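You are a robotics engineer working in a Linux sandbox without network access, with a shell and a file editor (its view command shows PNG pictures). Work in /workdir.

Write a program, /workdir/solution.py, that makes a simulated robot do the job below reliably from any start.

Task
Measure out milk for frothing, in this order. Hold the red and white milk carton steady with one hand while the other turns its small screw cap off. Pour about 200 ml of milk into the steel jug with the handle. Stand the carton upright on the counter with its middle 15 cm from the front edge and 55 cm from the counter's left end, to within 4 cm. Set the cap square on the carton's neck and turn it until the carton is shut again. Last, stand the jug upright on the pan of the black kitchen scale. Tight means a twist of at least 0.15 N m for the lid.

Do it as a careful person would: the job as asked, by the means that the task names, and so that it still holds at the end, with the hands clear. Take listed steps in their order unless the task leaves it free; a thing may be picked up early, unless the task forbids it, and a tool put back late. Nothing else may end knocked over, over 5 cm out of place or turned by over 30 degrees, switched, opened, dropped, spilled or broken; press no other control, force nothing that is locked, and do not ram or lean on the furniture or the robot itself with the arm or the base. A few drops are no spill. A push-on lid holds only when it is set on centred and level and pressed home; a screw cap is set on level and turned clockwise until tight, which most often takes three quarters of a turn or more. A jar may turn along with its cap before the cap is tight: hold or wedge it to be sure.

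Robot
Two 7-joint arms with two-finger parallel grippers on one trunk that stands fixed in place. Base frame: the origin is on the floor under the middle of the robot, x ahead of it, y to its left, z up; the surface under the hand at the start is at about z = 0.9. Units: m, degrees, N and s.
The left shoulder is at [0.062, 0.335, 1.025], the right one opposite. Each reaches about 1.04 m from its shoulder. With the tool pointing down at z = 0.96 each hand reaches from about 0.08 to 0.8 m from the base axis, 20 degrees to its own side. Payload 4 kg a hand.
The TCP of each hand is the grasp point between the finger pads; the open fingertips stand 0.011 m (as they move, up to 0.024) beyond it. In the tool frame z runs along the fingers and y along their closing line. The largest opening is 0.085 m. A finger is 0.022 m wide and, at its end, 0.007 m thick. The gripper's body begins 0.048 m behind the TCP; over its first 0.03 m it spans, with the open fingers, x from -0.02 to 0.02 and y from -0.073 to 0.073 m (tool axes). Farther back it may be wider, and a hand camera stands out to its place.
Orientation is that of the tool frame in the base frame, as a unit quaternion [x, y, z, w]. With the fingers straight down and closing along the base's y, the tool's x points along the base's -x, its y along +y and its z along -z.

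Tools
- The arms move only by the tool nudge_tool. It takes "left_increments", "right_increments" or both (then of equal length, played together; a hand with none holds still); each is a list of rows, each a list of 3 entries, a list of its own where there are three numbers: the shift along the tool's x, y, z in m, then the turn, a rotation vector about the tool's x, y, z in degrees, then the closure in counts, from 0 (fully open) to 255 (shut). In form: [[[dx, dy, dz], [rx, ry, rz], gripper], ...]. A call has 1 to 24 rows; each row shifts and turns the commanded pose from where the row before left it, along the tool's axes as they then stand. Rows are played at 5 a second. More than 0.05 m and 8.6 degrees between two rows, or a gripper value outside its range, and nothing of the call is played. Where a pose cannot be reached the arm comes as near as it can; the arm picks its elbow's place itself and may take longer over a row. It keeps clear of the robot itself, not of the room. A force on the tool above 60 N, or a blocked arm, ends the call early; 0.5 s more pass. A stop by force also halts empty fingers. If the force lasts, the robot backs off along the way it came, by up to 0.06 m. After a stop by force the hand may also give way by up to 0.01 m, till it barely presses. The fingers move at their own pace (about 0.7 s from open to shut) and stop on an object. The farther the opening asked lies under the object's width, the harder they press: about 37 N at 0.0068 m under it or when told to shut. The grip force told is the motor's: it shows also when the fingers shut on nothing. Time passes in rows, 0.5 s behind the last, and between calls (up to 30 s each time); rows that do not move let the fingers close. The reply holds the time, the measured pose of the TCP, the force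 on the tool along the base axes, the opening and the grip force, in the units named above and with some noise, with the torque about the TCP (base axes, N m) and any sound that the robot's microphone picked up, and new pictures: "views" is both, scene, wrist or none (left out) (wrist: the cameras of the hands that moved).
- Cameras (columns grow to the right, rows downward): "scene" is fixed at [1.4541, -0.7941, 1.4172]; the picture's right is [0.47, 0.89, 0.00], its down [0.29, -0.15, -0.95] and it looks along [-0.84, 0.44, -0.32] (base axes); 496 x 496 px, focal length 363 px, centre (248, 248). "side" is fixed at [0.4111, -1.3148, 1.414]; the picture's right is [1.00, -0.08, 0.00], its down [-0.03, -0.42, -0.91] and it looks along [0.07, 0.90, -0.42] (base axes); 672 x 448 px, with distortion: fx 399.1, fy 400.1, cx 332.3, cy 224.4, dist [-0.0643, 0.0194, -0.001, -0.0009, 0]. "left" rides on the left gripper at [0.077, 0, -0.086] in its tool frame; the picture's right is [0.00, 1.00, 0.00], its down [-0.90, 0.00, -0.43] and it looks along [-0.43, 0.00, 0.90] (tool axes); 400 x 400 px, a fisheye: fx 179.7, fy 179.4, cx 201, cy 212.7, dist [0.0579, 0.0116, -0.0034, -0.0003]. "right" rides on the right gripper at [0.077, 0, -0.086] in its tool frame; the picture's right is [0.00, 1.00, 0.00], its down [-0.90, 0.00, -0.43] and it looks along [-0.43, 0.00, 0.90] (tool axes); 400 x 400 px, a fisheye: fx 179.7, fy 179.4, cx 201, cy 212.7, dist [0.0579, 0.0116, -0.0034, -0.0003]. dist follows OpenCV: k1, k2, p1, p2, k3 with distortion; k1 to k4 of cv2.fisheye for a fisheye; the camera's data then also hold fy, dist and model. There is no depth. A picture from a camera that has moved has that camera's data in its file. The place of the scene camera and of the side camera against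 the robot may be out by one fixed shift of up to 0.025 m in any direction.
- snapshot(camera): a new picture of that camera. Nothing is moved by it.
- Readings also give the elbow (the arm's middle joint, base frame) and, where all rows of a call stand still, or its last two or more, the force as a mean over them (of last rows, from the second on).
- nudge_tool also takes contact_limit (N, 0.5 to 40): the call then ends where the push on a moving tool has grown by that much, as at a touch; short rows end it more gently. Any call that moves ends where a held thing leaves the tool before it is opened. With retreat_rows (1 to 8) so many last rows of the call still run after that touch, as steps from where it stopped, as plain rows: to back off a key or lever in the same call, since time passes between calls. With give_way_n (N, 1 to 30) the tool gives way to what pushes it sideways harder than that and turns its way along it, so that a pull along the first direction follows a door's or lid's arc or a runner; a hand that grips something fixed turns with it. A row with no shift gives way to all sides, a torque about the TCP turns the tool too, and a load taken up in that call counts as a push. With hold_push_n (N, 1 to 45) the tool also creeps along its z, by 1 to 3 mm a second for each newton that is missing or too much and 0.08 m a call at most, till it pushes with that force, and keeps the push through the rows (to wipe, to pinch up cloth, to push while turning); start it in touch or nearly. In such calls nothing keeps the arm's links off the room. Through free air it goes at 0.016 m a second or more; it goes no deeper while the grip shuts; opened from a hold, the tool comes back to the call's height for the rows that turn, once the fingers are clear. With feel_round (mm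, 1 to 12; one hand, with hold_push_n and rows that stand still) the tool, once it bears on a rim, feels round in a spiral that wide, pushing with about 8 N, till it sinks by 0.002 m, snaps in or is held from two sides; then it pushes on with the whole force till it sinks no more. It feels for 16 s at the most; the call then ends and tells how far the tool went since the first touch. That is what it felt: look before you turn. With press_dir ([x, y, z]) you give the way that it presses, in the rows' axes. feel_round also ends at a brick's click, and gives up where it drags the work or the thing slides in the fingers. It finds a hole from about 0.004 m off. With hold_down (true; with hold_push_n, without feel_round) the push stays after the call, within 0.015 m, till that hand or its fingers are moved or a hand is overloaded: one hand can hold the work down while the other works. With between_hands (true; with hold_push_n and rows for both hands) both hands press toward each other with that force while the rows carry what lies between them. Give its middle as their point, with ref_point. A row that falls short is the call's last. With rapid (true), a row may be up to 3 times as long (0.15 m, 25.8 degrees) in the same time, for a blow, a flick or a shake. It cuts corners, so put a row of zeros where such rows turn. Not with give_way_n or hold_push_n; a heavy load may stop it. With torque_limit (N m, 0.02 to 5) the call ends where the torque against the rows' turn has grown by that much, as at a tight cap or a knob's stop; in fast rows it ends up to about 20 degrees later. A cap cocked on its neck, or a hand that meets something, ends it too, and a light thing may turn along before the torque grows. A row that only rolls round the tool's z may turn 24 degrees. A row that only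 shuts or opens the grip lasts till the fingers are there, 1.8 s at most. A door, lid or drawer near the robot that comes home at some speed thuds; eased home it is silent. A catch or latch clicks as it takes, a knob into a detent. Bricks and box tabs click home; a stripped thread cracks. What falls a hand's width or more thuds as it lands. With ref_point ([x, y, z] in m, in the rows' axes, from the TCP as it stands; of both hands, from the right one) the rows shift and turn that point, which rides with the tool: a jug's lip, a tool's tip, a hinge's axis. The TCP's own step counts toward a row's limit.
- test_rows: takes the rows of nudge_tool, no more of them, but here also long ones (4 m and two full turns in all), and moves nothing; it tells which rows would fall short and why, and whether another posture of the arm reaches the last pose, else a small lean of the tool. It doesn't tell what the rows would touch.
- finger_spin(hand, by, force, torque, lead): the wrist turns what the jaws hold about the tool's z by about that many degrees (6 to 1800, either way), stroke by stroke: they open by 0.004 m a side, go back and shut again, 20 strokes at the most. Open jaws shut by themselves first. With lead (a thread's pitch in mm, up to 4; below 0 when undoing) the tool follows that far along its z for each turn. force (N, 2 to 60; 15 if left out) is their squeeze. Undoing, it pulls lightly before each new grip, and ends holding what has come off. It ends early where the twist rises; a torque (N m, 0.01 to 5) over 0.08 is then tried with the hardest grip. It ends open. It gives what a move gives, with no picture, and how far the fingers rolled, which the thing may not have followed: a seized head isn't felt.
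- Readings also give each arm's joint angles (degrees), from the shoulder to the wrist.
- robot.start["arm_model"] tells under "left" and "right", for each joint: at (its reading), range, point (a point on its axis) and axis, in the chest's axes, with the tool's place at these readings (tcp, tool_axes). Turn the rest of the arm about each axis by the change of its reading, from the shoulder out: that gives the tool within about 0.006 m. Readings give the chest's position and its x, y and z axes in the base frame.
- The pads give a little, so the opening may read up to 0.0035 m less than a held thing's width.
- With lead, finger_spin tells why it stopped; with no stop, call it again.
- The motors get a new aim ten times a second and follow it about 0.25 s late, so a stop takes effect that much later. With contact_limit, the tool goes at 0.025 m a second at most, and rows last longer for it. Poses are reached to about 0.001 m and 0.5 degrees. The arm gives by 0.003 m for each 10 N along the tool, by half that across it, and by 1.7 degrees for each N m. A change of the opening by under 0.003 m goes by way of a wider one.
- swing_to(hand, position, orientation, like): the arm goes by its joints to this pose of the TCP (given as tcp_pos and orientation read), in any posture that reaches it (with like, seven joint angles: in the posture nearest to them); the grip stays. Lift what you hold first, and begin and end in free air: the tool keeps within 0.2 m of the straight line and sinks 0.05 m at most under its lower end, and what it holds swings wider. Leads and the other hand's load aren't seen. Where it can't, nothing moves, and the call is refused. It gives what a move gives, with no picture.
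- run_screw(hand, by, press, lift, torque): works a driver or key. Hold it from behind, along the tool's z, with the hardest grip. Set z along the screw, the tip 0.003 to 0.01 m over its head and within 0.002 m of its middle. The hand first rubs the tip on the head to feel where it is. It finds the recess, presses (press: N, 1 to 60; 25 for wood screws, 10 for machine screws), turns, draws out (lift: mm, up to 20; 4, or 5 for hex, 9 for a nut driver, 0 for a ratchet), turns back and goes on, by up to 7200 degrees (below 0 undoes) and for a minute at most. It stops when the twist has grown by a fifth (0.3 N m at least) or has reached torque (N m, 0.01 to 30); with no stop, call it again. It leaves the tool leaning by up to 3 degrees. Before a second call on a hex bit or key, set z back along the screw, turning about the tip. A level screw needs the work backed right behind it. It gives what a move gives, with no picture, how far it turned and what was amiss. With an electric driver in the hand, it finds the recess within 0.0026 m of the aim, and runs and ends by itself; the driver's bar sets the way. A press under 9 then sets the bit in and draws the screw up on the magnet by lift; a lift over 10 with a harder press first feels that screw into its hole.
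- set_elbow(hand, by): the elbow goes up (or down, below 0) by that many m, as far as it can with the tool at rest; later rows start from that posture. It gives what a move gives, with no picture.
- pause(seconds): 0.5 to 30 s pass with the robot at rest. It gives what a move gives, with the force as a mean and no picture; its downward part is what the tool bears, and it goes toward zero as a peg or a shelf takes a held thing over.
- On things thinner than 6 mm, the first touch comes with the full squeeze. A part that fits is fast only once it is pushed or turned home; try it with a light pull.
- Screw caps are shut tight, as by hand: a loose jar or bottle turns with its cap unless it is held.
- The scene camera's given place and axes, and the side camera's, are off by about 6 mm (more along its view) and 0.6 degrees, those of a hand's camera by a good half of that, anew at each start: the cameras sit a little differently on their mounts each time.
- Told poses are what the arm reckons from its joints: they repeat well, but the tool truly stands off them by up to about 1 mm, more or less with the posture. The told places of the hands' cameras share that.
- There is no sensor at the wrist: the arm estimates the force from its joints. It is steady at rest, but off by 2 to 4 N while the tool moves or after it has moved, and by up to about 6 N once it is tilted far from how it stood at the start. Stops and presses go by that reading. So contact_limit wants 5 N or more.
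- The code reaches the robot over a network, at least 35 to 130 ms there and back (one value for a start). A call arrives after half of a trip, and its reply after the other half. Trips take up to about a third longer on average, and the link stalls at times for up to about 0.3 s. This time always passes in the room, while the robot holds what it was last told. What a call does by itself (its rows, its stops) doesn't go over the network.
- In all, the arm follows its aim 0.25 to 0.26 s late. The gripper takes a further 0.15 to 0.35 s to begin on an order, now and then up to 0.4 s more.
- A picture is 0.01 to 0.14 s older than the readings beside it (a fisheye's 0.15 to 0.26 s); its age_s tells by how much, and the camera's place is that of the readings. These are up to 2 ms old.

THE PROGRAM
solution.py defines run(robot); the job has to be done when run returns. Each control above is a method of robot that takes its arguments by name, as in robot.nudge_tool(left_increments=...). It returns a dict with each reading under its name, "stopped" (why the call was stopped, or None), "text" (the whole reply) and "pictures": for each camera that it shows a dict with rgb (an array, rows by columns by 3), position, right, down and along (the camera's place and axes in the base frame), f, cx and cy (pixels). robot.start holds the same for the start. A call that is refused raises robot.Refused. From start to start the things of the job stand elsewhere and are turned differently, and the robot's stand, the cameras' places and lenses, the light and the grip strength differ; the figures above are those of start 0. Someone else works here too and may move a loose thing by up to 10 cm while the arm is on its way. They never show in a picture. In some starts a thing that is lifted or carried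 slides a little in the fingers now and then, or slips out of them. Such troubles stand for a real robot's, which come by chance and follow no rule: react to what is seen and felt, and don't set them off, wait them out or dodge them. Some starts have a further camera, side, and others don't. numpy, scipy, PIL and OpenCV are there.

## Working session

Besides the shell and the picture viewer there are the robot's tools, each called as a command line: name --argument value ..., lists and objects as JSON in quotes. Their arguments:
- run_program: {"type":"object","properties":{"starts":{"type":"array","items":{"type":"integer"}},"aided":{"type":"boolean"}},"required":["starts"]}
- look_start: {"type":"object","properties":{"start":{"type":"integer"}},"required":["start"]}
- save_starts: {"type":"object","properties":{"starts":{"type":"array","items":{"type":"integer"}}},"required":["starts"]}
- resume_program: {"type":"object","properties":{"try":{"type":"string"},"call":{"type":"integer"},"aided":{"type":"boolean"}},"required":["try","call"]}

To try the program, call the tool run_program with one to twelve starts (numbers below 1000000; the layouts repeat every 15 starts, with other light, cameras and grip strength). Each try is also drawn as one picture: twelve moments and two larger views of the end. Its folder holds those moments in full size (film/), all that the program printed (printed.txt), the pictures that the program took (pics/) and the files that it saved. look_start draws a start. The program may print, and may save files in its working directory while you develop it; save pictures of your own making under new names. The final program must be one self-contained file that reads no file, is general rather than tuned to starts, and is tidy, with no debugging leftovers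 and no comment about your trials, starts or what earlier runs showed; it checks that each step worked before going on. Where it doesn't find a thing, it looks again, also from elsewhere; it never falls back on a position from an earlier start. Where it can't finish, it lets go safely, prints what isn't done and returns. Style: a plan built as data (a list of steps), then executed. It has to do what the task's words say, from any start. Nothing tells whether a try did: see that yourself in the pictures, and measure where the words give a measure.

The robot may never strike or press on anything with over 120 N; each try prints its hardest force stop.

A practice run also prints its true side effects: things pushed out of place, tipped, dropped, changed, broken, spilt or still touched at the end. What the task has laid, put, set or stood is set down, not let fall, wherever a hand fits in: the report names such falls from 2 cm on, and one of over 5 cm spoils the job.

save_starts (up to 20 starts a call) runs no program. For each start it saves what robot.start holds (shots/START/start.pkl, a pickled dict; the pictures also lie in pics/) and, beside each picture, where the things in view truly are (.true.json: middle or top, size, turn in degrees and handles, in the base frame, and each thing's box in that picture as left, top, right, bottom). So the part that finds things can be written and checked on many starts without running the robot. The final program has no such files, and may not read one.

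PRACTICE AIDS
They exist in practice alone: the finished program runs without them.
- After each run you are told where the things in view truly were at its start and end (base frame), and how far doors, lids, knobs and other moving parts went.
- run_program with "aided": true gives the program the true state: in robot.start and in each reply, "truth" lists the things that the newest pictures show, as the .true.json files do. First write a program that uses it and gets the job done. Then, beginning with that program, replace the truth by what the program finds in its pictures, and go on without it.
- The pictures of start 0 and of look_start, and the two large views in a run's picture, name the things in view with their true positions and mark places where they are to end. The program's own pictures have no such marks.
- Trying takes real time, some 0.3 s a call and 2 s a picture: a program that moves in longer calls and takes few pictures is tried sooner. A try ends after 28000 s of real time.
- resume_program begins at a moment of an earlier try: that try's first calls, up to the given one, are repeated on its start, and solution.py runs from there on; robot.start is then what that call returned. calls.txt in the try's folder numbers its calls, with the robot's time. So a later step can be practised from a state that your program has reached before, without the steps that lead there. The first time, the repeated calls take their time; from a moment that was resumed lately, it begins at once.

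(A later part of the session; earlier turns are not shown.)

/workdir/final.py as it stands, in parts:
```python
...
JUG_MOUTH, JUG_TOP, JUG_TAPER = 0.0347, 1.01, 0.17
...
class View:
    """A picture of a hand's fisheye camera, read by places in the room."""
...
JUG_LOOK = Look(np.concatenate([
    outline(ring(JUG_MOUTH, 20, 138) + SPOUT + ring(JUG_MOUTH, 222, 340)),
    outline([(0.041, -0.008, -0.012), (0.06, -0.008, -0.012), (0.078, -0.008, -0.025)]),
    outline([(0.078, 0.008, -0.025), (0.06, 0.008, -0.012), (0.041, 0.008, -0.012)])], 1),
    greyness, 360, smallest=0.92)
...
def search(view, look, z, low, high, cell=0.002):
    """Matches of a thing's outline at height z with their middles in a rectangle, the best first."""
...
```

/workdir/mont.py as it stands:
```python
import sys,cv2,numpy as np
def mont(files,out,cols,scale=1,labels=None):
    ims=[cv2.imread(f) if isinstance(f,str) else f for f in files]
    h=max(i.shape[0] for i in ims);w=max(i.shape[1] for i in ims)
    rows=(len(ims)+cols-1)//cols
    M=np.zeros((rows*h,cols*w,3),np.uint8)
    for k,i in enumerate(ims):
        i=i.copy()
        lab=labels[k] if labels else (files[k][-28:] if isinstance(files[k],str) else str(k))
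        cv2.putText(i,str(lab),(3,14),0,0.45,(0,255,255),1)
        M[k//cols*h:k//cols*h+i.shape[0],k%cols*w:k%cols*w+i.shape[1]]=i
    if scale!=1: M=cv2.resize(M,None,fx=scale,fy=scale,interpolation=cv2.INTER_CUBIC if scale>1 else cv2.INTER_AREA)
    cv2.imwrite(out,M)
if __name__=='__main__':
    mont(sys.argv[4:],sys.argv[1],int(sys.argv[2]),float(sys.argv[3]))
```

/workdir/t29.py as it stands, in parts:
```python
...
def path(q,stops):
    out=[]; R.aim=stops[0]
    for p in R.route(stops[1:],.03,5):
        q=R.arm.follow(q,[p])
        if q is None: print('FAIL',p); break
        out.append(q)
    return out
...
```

run_program --starts '[74,75,76,77,78,79,80,81,82,83,84,85]'

```text
start 74: the program ran to its end; ended at 359 s after 172 calls; force stops 0; side effects: none; picture: runs/034_start74/film.png
truly, at the start (base frame, m): milk carton middle [0.545, -0.42, 1.016], turned -49.0 degrees; steel milk jug middle [0.522, 0.028, 0.955], turned 146.0 degrees; counter front strip top [0.53, -0.4, 0.9], turned -90.0 degrees; kitchen scale pan top [0.818, 0.146, 0.918], turned -90.0 degrees; lid middle [0.545, -0.42, 1.131], turned -49.0 degrees
truly, at the end (base frame, m): milk carton middle [0.555, -0.306, 1.016], turned -45.0 degrees; steel milk jug middle [0.822, 0.155, 0.973], turned 60.0 degrees; counter front strip top [0.53, -0.4, 0.9], turned -90.0 degrees; kitchen scale pan top [0.818, 0.146, 0.918], turned -90.0 degrees; lid middle [0.555, -0.306, 1.131], turned -134.0 degrees
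truly, parts that move: left tray key slides from 0 (shut) to 2 (open) mm: -0 at the start, -0 to -0 on the way, -0 at the end; middle tray key slides from 0 (shut) to 2 (open) mm: -0 at the start, -0 to -0 on the way, -0 at the end; right tray key slides from 0 (shut) to 2 (open) mm: -0 at the start, -0 to -0 on the way, -0 at the end; pump switch turns from 0 (shut) to 90 (open) degrees: 90 at the start, 90 to 90 on the way, 90 at the end; ice key slides from 0 (shut) to 2 (open) mm: -0 at the start, -0 to -0 on the way, -0 at the end; cold water key slides from 0 (shut) to 2 (open) mm: -0 at the start, -0 to -0 on the way, -0 at the end; hot tap key slides from 0 (shut) to 2 (open) mm: -0 at the start, -0 to -0 on the way, -0 at the end; soda key slides from 0 (shut) to 2 (open) mm: -0 at the start, -0 to -0 on the way, -0 at the end
The jug holds about 197 ml.
The job is done.

start 75: the program ran to its end; ended at 377 s after 185 calls; force stops 0; side effects: none; picture: runs/034_start75/film.png
truly, at the start (base frame, m): milk carton middle [0.505, -0.229, 1.016], turned 162.0 degrees; steel milk jug middle [0.495, 0.219, 0.955], turned -141.0 degrees; counter front strip top [0.48, -0.3, 0.9], turned -90.0 degrees; kitchen scale pan top [0.768, 0.26, 0.918], turned -90.0 degrees; lid middle [0.505, -0.229, 1.131], turned 162.0 degrees
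truly, at the end (base frame, m): milk carton middle [0.499, -0.2, 1.016], turned 135.0 degrees; steel milk jug middle [0.769, 0.268, 0.973], turned 61.0 degrees; counter front strip top [0.48, -0.3, 0.9], turned -90.0 degrees; kitchen scale pan top [0.768, 0.26, 0.918], turned -90.0 degrees; lid middle [0.499, -0.2, 1.131], turned 45.0 degrees; ice cube middle [0.706, -0.604, 0.996], turned 28.0 degrees; pump switch middle [0.704, -0.446, 0.948], turned to 90.0 degrees (shut 0.0, open 90.0)
truly, parts that move: left tray key slides from 0 (shut) to 2 (open) mm: -0 at the start, -0 to -0 on the way, -0 at the end; middle tray key slides from 0 (shut) to 2 (open) mm: -0 at the start, -0 to -0 on the way, -0 at the end; ice key slides from 0 (shut) to 2 (open) mm: -0 at the start, -0 to -0 on the way, -0 at the end; right tray key slides from 0 (shut) to 2 (open) mm: -0 at the start, -0 to -0 on the way, -0 at the end; cold water key slides from 0 (shut) to 2 (open) mm: -0 at the start, -0 to -0 on the way, -0 at the end; pump switch turns from 0 (shut) to 90 (open) degrees: 90 at the start, 90 to 90 on the way, 90 at the end; hot tap key slides from 0 (shut) to 2 (open) mm: -0 at the start, -0 to -0 on the way, -0 at the end; soda key slides from 0 (shut) to 2 (open) mm: -0 at the start, -0 to -0 on the way, -0 at the end
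The jug holds about 198 ml.
The job is done.

start 76: the program ran to its end; ended at 334 s after 171 calls; force stops 0; side effects: none; picture: runs/034_start76/film.png
truly, at the start (base frame, m): milk carton middle [0.521, -0.415, 1.016], turned -138.0 degrees; steel milk jug middle [0.509, 0.088, 0.955], turned 109.0 degrees; counter front strip top [0.48, -0.4, 0.9], turned -90.0 degrees; kitchen scale pan top [0.768, 0.099, 0.918], turned -90.0 degrees; lid middle [0.521, -0.415, 1.131], turned -138.0 degrees; kitchen scale tare button middle [0.664, 0.044, 0.919], slid to -0.0 (shut 0.0, open 0.002)
truly, at the end (base frame, m): milk carton middle [0.503, -0.306, 1.016], turned -135.0 degrees; steel milk jug middle [0.768, 0.108, 0.973], turned 62.0 degrees; counter front strip top [0.48, -0.4, 0.9], turned -90.0 degrees; kitchen scale pan top [0.768, 0.099, 0.918], turned -90.0 degrees; lid middle [0.503, -0.306, 1.131], turned 136.0 degrees; pump switch middle [0.704, -0.546, 0.948], turned to 90.0 degrees (shut 0.0, open 90.0); right tray key middle [0.705, -0.502, 0.942], slid to -0.0 (shut 0.0, open 0.002); middle tray key middle [0.705, -0.458, 0.942], slid to -0.0 (shut 0.0, open 0.002)
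truly, parts that move: kitchen scale tare button slides from 0 (shut) to 2 (open) mm: -0 at the start, -0 to -0 on the way, -0 at the end; left tray key slides from 0 (shut) to 2 (open) mm: -0 at the start, -0 to -0 on the way, -0 at the end; middle tray key slides from 0 (shut) to 2 (open) mm: -0 at the start, -0 to -0 on the way, -0 at the end; right tray key slides from 0 (shut) to 2 (open) mm: -0 at the start, -0 to -0 on the way, -0 at the end; pump switch turns from 0 (shut) to 90 (open) degrees: 90 at the start, 90 to 90 on the way, 90 at the end; ice key slides from 0 (shut) to 2 (open) mm: -0 at the start, -0 to -0 on the way, -0 at the end; cold water key slides from 0 (shut) to 2 (open) mm: -0 at the start, -0 to -0 on the way, -0 at the end; hot tap key slides from 0 (shut) to 2 (open) mm: -0 at the start, -0 to -0 on the way, -0 at the end
The jug holds about 202 ml.
The job is done.

start 77: the program ran to its end; ended at 362 s after 174 calls; force stops 0; side effects: none; picture: runs/034_start77/film.png
truly, at the start (base frame, m): milk carton middle [0.514, -0.305, 1.016], turned -112.0 degrees; steel milk jug middle [0.411, -0.071, 0.955], turned 102.0 degrees; counter front strip top [0.48, -0.35, 0.9], turned -90.0 degrees; kitchen scale pan top [0.768, 0.151, 0.918], turned -90.0 degrees; lid middle [0.514, -0.305, 1.131], turned -112.0 degrees; kitchen scale tare button middle [0.664, 0.096, 0.919], slid to -0.0 (shut 0.0, open 0.002)
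truly, at the end (base frame, m): milk carton middle [0.503, -0.252, 1.016], turned -135.0 degrees; steel milk jug middle [0.768, 0.16, 0.973], turned 60.0 degrees; counter front strip top [0.48, -0.35, 0.9], turned -90.0 degrees; kitchen scale pan top [0.768, 0.151, 0.918], turned -90.0 degrees; lid middle [0.503, -0.252, 1.131], turned 136.0 degrees; pump switch middle [0.704, -0.496, 0.948], turned to 90.0 degrees (shut 0.0, open 90.0); right tray key middle [0.705, -0.452, 0.942], slid to -0.0 (shut 0.0, open 0.002)
truly, parts that move: kitchen scale tare button slides from 0 (shut) to 2 (open) mm: -0 at the start, -0 to -0 on the way, -0 at the end; left tray key slides from 0 (shut) to 2 (open) mm: -0 at the start, -0 to -0 on the way, -0 at the end; middle tray key slides from 0 (shut) to 2 (open) mm: -0 at the start, -0 to -0 on the way, -0 at the end; right tray key slides from 0 (shut) to 2 (open) mm: -0 at the start, -0 to -0 on the way, -0 at the end; ice key slides from 0 (shut) to 2 (open) mm: -0 at the start, -0 to -0 on the way, -0 at the end; cold water key slides from 0 (shut) to 2 (open) mm: -0 at the start, -0 to -0 on the way, -0 at the end; pump switch turns from 0 (shut) to 90 (open) degrees: 90 at the start, 90 to 90 on the way, 90 at the end; hot tap key slides from 0 (shut) to 2 (open) mm: -0 at the start, -0 to -0 on the way, -0 at the end
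The jug holds about 197 ml.
The job is done.

start 78: the program ran to its end; ended at 380 s after 185 calls; force stops 0; side effects: none; picture: runs/034_start78/film.png
truly, at the start (base frame, m): milk carton middle [0.531, -0.274, 1.016], turned -18.0 degrees; steel milk jug middle [0.477, -0.004, 0.955], turned -42.0 degrees; counter front strip top [0.48, -0.4, 0.9], turned -90.0 degrees; kitchen scale pan top [0.768, 0.104, 0.918], turned -90.0 degrees; lid middle [0.531, -0.274, 1.131], turned -18.0 degrees; kitchen scale tare button middle [0.664, 0.049, 0.919], slid to -0.0 (shut 0.0, open 0.002)
truly, at the end (base frame, m): milk carton middle [0.506, -0.3, 1.016], turned -45.0 degrees; steel milk jug middle [0.773, 0.11, 0.973], turned 60.0 degrees; counter front strip top [0.48, -0.4, 0.9], turned -90.0 degrees; kitchen scale pan top [0.768, 0.104, 0.918], turned -90.0 degrees; lid middle [0.506, -0.3, 1.131], turned -134.0 degrees; pump switch middle [0.704, -0.546, 0.948], turned to 90.0 degrees (shut 0.0, open 90.0); right tray key middle [0.705, -0.502, 0.942], slid to -0.0 (shut 0.0, open 0.002); middle tray key middle [0.705, -0.458, 0.942], slid to -0.0 (shut 0.0, open 0.002)
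truly, parts that move: kitchen scale tare button slides from 0 (shut) to 2 (open) mm: -0 at the start, -0 to -0 on the way, -0 at the end; left tray key slides from 0 (shut) to 2 (open) mm: -0 at the start, -0 to -0 on the way, -0 at the end; middle tray key slides from 0 (shut) to 2 (open) mm: -0 at the start, -0 to -0 on the way, -0 at the end; ice key slides from 0 (shut) to 2 (open) mm: -0 at the start, -0 to -0 on the way, -0 at the end; right tray key slides from 0 (shut) to 2 (open) mm: -0 at the start, -0 to -0 on the way, -0 at the end; cold water key slides from 0 (shut) to 2 (open) mm: -0 at the start, -0 to -0 on the way, -0 at the end; pump switch turns from 0 (shut) to 90 (open) degrees: 90 at the start, 90 to 90 on the way, 90 at the end; hot tap key slides from 0 (shut) to 2 (open) mm: -0 at the start, -0 to -0 on the way, -0 at the end
While trying to stand the jug ready: the right hand met something on its way to the jug
The jug holds about 211 ml.
The job is done.

start 79: the program ran to its end; ended at 339 s after 170 calls; force stops 0; side effects: none; picture: runs/034_start79/film.png
truly, at the start (base frame, m): milk carton middle [0.553, -0.309, 1.016], turned 172.0 degrees; steel milk jug middle [0.498, 0.0, 0.955], turned 83.0 degrees; counter front strip top [0.53, -0.4, 0.9], turned -90.0 degrees; kitchen scale pan top [0.818, 0.098, 0.918], turned -90.0 degrees; lid middle [0.553, -0.309, 1.131], turned 172.0 degrees
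truly, at the end (base frame, m): milk carton middle [0.551, -0.3, 1.016], turned 135.0 degrees; steel milk jug middle [0.821, 0.108, 0.973], turned 60.0 degrees; counter front strip top [0.53, -0.4, 0.9], turned -90.0 degrees; kitchen scale pan top [0.818, 0.098, 0.918], turned -90.0 degrees; lid middle [0.551, -0.3, 1.131], turned 47.0 degrees
truly, parts that move: left tray key slides from 0 (shut) to 2 (open) mm: -0 at the start, -0 to -0 on the way, -0 at the end; middle tray key slides from 0 (shut) to 2 (open) mm: -0 at the start, -0 to -0 on the way, -0 at the end; ice key slides from 0 (shut) to 2 (open) mm: -0 at the start, -0 to -0 on the way, -0 at the end; right tray key slides from 0 (shut) to 2 (open) mm: -0 at the start, -0 to -0 on the way, -0 at the end; cold water key slides from 0 (shut) to 2 (open) mm: -0 at the start, -0 to -0 on the way, -0 at the end; pump switch turns from 0 (shut) to 90 (open) degrees: 90 at the start, 90 to 90 on the way, 90 at the end; hot tap key slides from 0 (shut) to 2 (open) mm: -0 at the start, -0 to -0 on the way, -0 at the end; kitchen scale tare button slides from 0 (shut) to 2 (open) mm: -0 at the start, -0 to -0 on the way, -0 at the end
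The jug holds about 194 ml.
The job is done.

start 80: the program ran to its end; ended at 361 s after 174 calls; force stops 0; side effects: none; picture: runs/034_start80/film.png
truly, at the start (base frame, m): milk carton middle [0.524, -0.27, 1.016], turned 44.0 degrees; steel milk jug middle [0.489, -0.12, 0.955], turned 179.0 degrees; counter front strip top [0.48, -0.4, 0.9], turned -90.0 degrees; kitchen scale pan top [0.768, 0.103, 0.918], turned -90.0 degrees; lid middle [0.524, -0.27, 1.131], turned 44.0 degrees
truly, at the end (base frame, m): milk carton middle [0.503, -0.297, 1.016], turned 45.0 degrees; steel milk jug middle [0.768, 0.107, 0.973], turned 59.0 degrees; counter front strip top [0.48, -0.4, 0.9], turned -90.0 degrees; kitchen scale pan top [0.768, 0.103, 0.918], turned -90.0 degrees; lid middle [0.503, -0.297, 1.131], turned -42.0 degrees; pump switch middle [0.704, -0.546, 0.948], turned to 90.0 degrees (shut 0.0, open 90.0); right tray key middle [0.705, -0.502, 0.942], slid to -0.0 (shut 0.0, open 0.002); middle tray key middle [0.705, -0.458, 0.942], slid to -0.0 (shut 0.0, open 0.002)
truly, parts that move: kitchen scale tare button slides from 0 (shut) to 2 (open) mm: -0 at the start, -0 to -0 on the way, -0 at the end; left tray key slides from 0 (shut) to 2 (open) mm: -0 at the start, -0 to -0 on the way, -0 at the end; middle tray key slides from 0 (shut) to 2 (open) mm: -0 at the start, -0 to -0 on the way, -0 at the end; ice key slides from 0 (shut) to 2 (open) mm: -0 at the start, -0 to -0 on the way, -0 at the end; right tray key slides from 0 (shut) to 2 (open) mm: -0 at the start, -0 to -0 on the way, -0 at the end; cold water key slides from 0 (shut) to 2 (open) mm: -0 at the start, -0 to -0 on the way, -0 at the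 end; pump switch turns from 0 (shut) to 90 (open) degrees: 90 at the start, 90 to 90 on the way, 90 at the end; hot tap key slides from 0 (shut) to 2 (open) mm: -0 at the start, -0 to -0 on the way, -0 at the end
The jug holds about 198 ml.
The job is done.

start 81: the program ran to its end; ended at 479 s after 240 calls; force stops 0; side effects: none; picture: runs/034_start81/film.png
truly, at the start (base frame, m): milk carton middle [0.573, -0.297, 1.016], turned -89.0 degrees; steel milk jug middle [0.51, 0.04, 0.955], turned -167.0 degrees; counter front strip top [0.53, -0.4, 0.9], turned -90.0 degrees; kitchen scale pan top [0.818, 0.104, 0.918], turned -90.0 degrees; lid middle [0.573, -0.297, 1.131], turned -89.0 degrees
truly, at the end (base frame, m): milk carton middle [0.558, -0.297, 1.016], turned -45.0 degrees; steel milk jug middle [0.816, 0.115, 0.973], turned 65.0 degrees; counter front strip top [0.53, -0.4, 0.9], turned -90.0 degrees; kitchen scale pan top [0.818, 0.104, 0.918], turned -90.0 degrees; lid middle [0.558, -0.297, 1.131], turned -137.0 degrees
truly, parts that move: left tray key slides from 0 (shut) to 2 (open) mm: -0 at the start, -0 to -0 on the way, -0 at the end; middle tray key slides from 0 (shut) to 2 (open) mm: -0 at the start, -0 to -0 on the way, -0 at the end; ice key slides from 0 (shut) to 2 (open) mm: -0 at the start, -0 to -0 on the way, -0 at the end; right tray key slides from 0 (shut) to 2 (open) mm: -0 at the start, -0 to -0 on the way, -0 at the end; cold water key slides from 0 (shut) to 2 (open) mm: -0 at the start, -0 to -0 on the way, -0 at the end; pump switch turns from 0 (shut) to 90 (open) degrees: 90 at the start, 90 to 90 on the way, 90 at the end; hot tap key slides from 0 (shut) to 2 (open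) mm: -0 at the start, -0 to -0 on the way, -0 at the end; kitchen scale tare button slides from 0 (shut) to 2 (open) mm: -0 at the start, -0 to -0 on the way, -0 at the end
While trying to stand the carton at its place: the carton has shifted in the fingers
The jug holds about 197 ml.
While trying to stand the jug on the scale: the jug has slid in the fingers
The job is done.

start 82: the program ran to its end; ended at 395 s after 204 calls; force stops 0; side effects: none; picture: runs/034_start82/film.png
truly, at the start (base frame, m): milk carton middle [0.55, -0.317, 1.016], turned -150.0 degrees; steel milk jug middle [0.545, 0.033, 0.955], turned -47.0 degrees; counter front strip top [0.53, -0.35, 0.9], turned -90.0 degrees; kitchen scale pan top [0.818, 0.201, 0.918], turned -90.0 degrees; lid middle [0.55, -0.317, 1.131], turned -150.0 degrees
truly, at the end (base frame, m): milk carton middle [0.561, -0.253, 1.016], turned -135.0 degrees; steel milk jug middle [0.825, 0.209, 0.973], turned 61.0 degrees; counter front strip top [0.53, -0.35, 0.9], turned -90.0 degrees; kitchen scale pan top [0.818, 0.201, 0.918], turned -90.0 degrees; lid middle [0.561, -0.253, 1.131], turned 139.0 degrees
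truly, parts that move: left tray key slides from 0 (shut) to 2 (open) mm: -0 at the start, -0 to -0 on the way, -0 at the end; middle tray key slides from 0 (shut) to 2 (open) mm: -0 at the start, -0 to -0 on the way, -0 at the end; right tray key slides from 0 (shut) to 2 (open) mm: -0 at the start, -0 to -0 on the way, -0 at the end; ice key slides from 0 (shut) to 2 (open) mm: -0 at the start, -0 to -0 on the way, -0 at the end; pump switch turns from 0 (shut) to 90 (open) degrees: 90 at the start, 90 to 90 on the way, 90 at the end; cold water key slides from 0 (shut) to 2 (open) mm: -0 at the start, -0 to -0 on the way, -0 at the end; hot tap key slides from 0 (shut) to 2 (open) mm: -0 at the start, -0 to -0 on the way, -0 at the end; soda key slides from 0 (shut) to 2 (open) mm: -0 at the start, -0 to -0 on the way, -0 at the end
While trying to stand the carton at its place: the carton has shifted in the fingers
The jug holds about 213 ml.
The job is done.

start 83: the program ran to its end; ended at 342 s after 170 calls; force stops 0; side effects: none; picture: runs/034_start83/film.png
truly, at the start (base frame, m): milk carton middle [0.505, -0.27, 1.016], turned 12.0 degrees; steel milk jug middle [0.515, 0.148, 0.955], turned 27.0 degrees; counter front strip top [0.48, -0.3, 0.9], turned -90.0 degrees; kitchen scale pan top [0.768, 0.192, 0.918], turned -90.0 degrees; lid middle [0.505, -0.27, 1.131], turned 12.0 degrees
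truly, at the end (base frame, m): milk carton middle [0.502, -0.204, 1.016], turned 45.0 degrees; steel milk jug middle [0.771, 0.198, 0.973], turned 61.0 degrees; counter front strip top [0.48, -0.3, 0.9], turned -90.0 degrees; kitchen scale pan top [0.768, 0.192, 0.918], turned -90.0 degrees; lid middle [0.502, -0.204, 1.131], turned -43.0 degrees; pump switch middle [0.704, -0.446, 0.948], turned to 90.0 degrees (shut 0.0, open 90.0)
truly, parts that move: left tray key slides from 0 (shut) to 2 (open) mm: -0 at the start, -0 to -0 on the way, -0 at the end; middle tray key slides from 0 (shut) to 2 (open) mm: -0 at the start, -0 to -0 on the way, -0 at the end; right tray key slides from 0 (shut) to 2 (open) mm: -0 at the start, -0 to -0 on the way, -0 at the end; ice key slides from 0 (shut) to 2 (open) mm: -0 at the start, -0 to -0 on the way, -0 at the end; pump switch turns from 0 (shut) to 90 (open) degrees: 90 at the start, 90 to 90 on the way, 90 at the end; cold water key slides from 0 (shut) to 2 (open) mm: -0 at the start, -0 to -0 on the way, -0 at the end; hot tap key slides from 0 (shut) to 2 (open) mm: -0 at the start, -0 to -0 on the way, -0 at the end; soda key slides from 0 (shut) to 2 (open) mm: -0 at the start, -0 to -0 on the way, -0 at the end
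The jug holds about 203 ml.
The job is done.

start 84: the program ran to its end; ended at 349 s after 171 calls; force stops 0; side effects: none; picture: runs/034_start84/film.png
truly, at the start (base frame, m): milk carton middle [0.496, -0.271, 1.016], turned -2.0 degrees; steel milk jug middle [0.453, -0.008, 0.955], turned -24.0 degrees; counter front strip top [0.48, -0.3, 0.9], turned -90.0 degrees; kitchen scale pan top [0.768, 0.26, 0.918], turned -90.0 degrees; lid middle [0.496, -0.271, 1.131], turned -2.0 degrees
truly, at the end (base frame, m): milk carton middle [0.506, -0.189, 1.016], turned -45.0 degrees; steel milk jug middle [0.771, 0.275, 0.973], turned 61.0 degrees; counter front strip top [0.48, -0.3, 0.9], turned -90.0 degrees; kitchen scale pan top [0.768, 0.26, 0.918], turned -90.0 degrees; lid middle [0.506, -0.189, 1.131], turned -134.0 degrees; ice cube middle [0.706, -0.604, 0.996], turned 28.0 degrees; pump switch middle [0.704, -0.446, 0.948], turned to 90.0 degrees (shut 0.0, open 90.0)
truly, parts that move: left tray key slides from 0 (shut) to 2 (open) mm: -0 at the start, -0 to -0 on the way, -0 at the end; middle tray key slides from 0 (shut) to 2 (open) mm: -0 at the start, -0 to -0 on the way, -0 at the end; right tray key slides from 0 (shut) to 2 (open) mm: -0 at the start, -0 to -0 on the way, -0 at the end; ice key slides from 0 (shut) to 2 (open) mm: -0 at the start, -0 to -0 on the way, -0 at the end; pump switch turns from 0 (shut) to 90 (open) degrees: 90 at the start, 90 to 90 on the way, 90 at the end; cold water key slides from 0 (shut) to 2 (open) mm: -0 at the start, -0 to -0 on the way, -0 at the end; hot tap key slides from 0 (shut) to 2 (open) mm: -0 at the start, -0 to -0 on the way, -0 at the end; soda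 key slides from 0 (shut) to 2 (open) mm: -0 at the start, -0 to -0 on the way, -0 at the end
The jug holds about 207 ml.
The job is done.

start 85: the program ran to its end; ended at 340 s after 174 calls; force stops 0; side effects: none; picture: runs/034_start85/film.png
truly, at the start (base frame, m): milk carton middle [0.489, -0.304, 1.016], turned 18.0 degrees; steel milk jug middle [0.43, 0.056, 0.955], turned -103.0 degrees; counter front strip top [0.48, -0.4, 0.9], turned -90.0 degrees; kitchen scale pan top [0.768, 0.145, 0.918], turned -90.0 degrees; lid middle [0.489, -0.304, 1.131], turned 17.0 degrees
truly, at the end (base frame, m): milk carton middle [0.505, -0.29, 1.016], turned 45.0 degrees; steel milk jug middle [0.776, 0.161, 0.973], turned 61.0 degrees; counter front strip top [0.48, -0.4, 0.9], turned -90.0 degrees; kitchen scale pan top [0.768, 0.145, 0.918], turned -90.0 degrees; lid middle [0.505, -0.29, 1.131], turned -43.0 degrees; pump switch middle [0.704, -0.546, 0.948], turned to 90.0 degrees (shut 0.0, open 90.0); right tray key middle [0.705, -0.502, 0.942], slid to -0.0 (shut 0.0, open 0.002); middle tray key middle [0.705, -0.458, 0.942], slid to -0.0 (shut 0.0, open 0.002)
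truly, parts that move: kitchen scale tare button slides from 0 (shut) to 2 (open) mm: -0 at the start, -0 to -0 on the way, -0 at the end; left tray key slides from 0 (shut) to 2 (open) mm: -0 at the start, -0 to -0 on the way, -0 at the end; middle tray key slides from 0 (shut) to 2 (open) mm: -0 at the start, -0 to -0 on the way, -0 at the end; ice key slides from 0 (shut) to 2 (open) mm: -0 at the start, -0 to -0 on the way, -0 at the end; right tray key slides from 0 (shut) to 2 (open) mm: -0 at the start, -0 to -0 on the way, -0 at the end; cold water key slides from 0 (shut) to 2 (open) mm: -0 at the start, -0 to -0 on the way, -0 at the end; pump switch turns from 0 (shut) to 90 (open) degrees: 90 at the start, 90 to 90 on the way, 90 at the end; hot tap key slides from 0 (shut) to 2 (open) mm: -0 at the start, -0 to -0 on the way, -0 at the end
The jug holds about 212 ml.
The job is done.
```

```bash
cd /workdir && python3 t34.py 'runs/034*' >/dev/null; cp v/a.png v/disp034.png; awk '{printf "%s:%s:%s ", $1,$2,substr($4,1,3)}' runs/034_start78/calls.txt | cut -d' ' -f26-62; ls runs/034_start78/pics | grep png | sed -n '12,24p' | tr '\n' ' '
```

```text
26:51.9:nud 27:53.2:nud 28:55.4:nud 29:57.4:nud 30:57.5:sna 31:60.6:nud 32:60.8:sna 33:62.2:nud 34:62.4:sna 35:66.1:nud 36:66.2:sna 37:68.7:nud 38:69.5:nud 39:72.5:nud 40:75.9:nud 41:77.5:nud 42:82.5:swi 43:84.9:swi 44:86.7:nud 45:90.5:nud 46:90.6:sna 47:92.4:nud 48:92.5:sna 49:97.0:nud 50:97.1:sna 51:100.1:nud 52:102.0:nud 53:102.8:nud 54:104.8:nud 55:107.0:nud 56:108.7:nud 57:109.8:nud 58:111.0:nud 59:112.6:nud 60:112.7:sna 61:115.8:nud 62:116.0:sna
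023_right.png 025_right.png 038_right.png 041_right.png 043_right.png 046_right.png 059_right.png 061_right.png 064_right.png 076_right.png 079_right.png 082_right.png 084_right.png 
```

View /workdir/v/disp034.png

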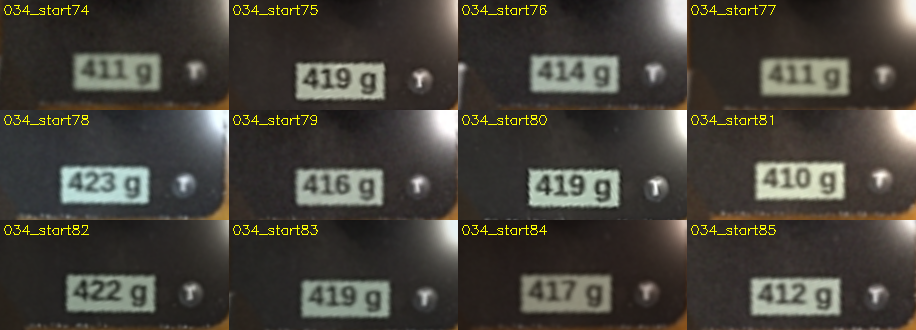

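```bash
cd /workdir && python3 - <<'E'
import sys,json; sys.path.insert(0,'src')
from mont import mont
import numpy as np
from PIL import Image
exec(open('final.py').read())
n=['043','046','059','061','064']
ims=[]
for k in n:
    f=f'runs/034_start78/pics/{k}_right'; c=json.load(open(f+'.json')); c['rgb']=np.array(Image.open(f+'.png').convert('RGB')); ims.append(c['rgb'][...,::-1])
    s=search(View(c),JUG_LOOK,JUG_TOP,[.40,-.1],[.56,.1])[0]
    print(k,c['position'],np.round(s.xy,4),round(s.yaw),round(s.size,3),round(s.quality,2))
mont(ims,'v/a.png',5,.7,n)
E
```

```text
043 [0.4629, 0.0069, 1.2106] [0.4624 0.0116] -42 0.986 0.89
046 [0.5205, -0.0438, 1.1364] [0.4685 0.0085] -42 0.965 0.92
059 [0.4594, 0.0073, 1.2104] [0.5115 0.0148] -46 0.986 0.76
061 [0.5126, 0.0111, 1.2105] [0.5132 0.0147] -45 0.983 0.88
064 [0.5681, -0.0448, 1.1363] [0.5192 0.0108] -45 0.966 0.92
```

View /workdir/v/a.png

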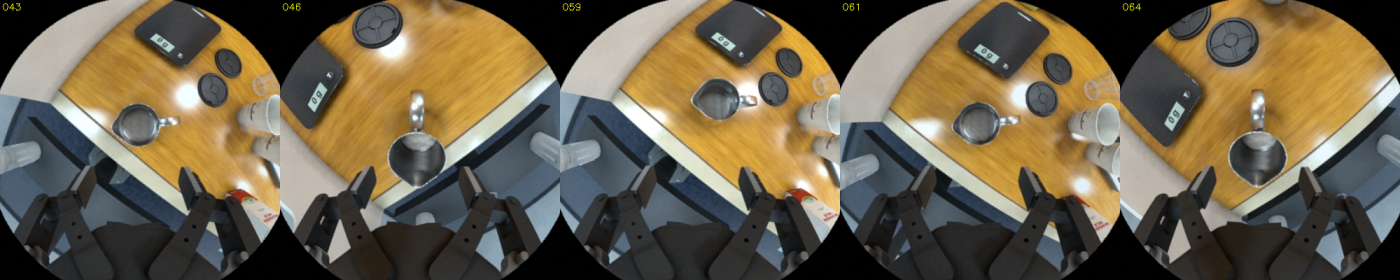

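```bash
cd /workdir && cmp solution.py runs/034_start85/solution.py && cmp solution.py runs/032_start62/solution.py && echo identical; grep -niE "truth|pickle|open\(|imwrite|debug|todo|experiment|start [0-9]|trial" solution.py; python3 - <<'E'
import ast,re
s=open('/workdir/solution.py').read(); t=ast.parse(s)
names={n.name for n in ast.walk(t) if isinstance(n,(ast.FunctionDef,ast.ClassDef))}
for n in t.body:
    if isinstance(n,ast.Assign): names|={x.id for x in ast.walk(n) if isinstance(x,ast.Name) and isinstance(x.ctx,ast.Store)}
print('unused:',[n for n in names if len(re.findall(r'\b'+n+r'\b',s))<2 and n not in('run','__init__')])
E
for k in "carton has shifted" "jug has slid" "not where it was" "met something"; do echo "$k: $(grep -l "$k" runs/03[24]_start*/printed.txt | wc -l)"; done; grep -l "The job is done" runs/03[24]_start*/printed.txt | wc -l
```

```text
identical
unused: []
carton has shifted: 6
jug has slid: 2
not where it was: 1
met something: 1
24
```

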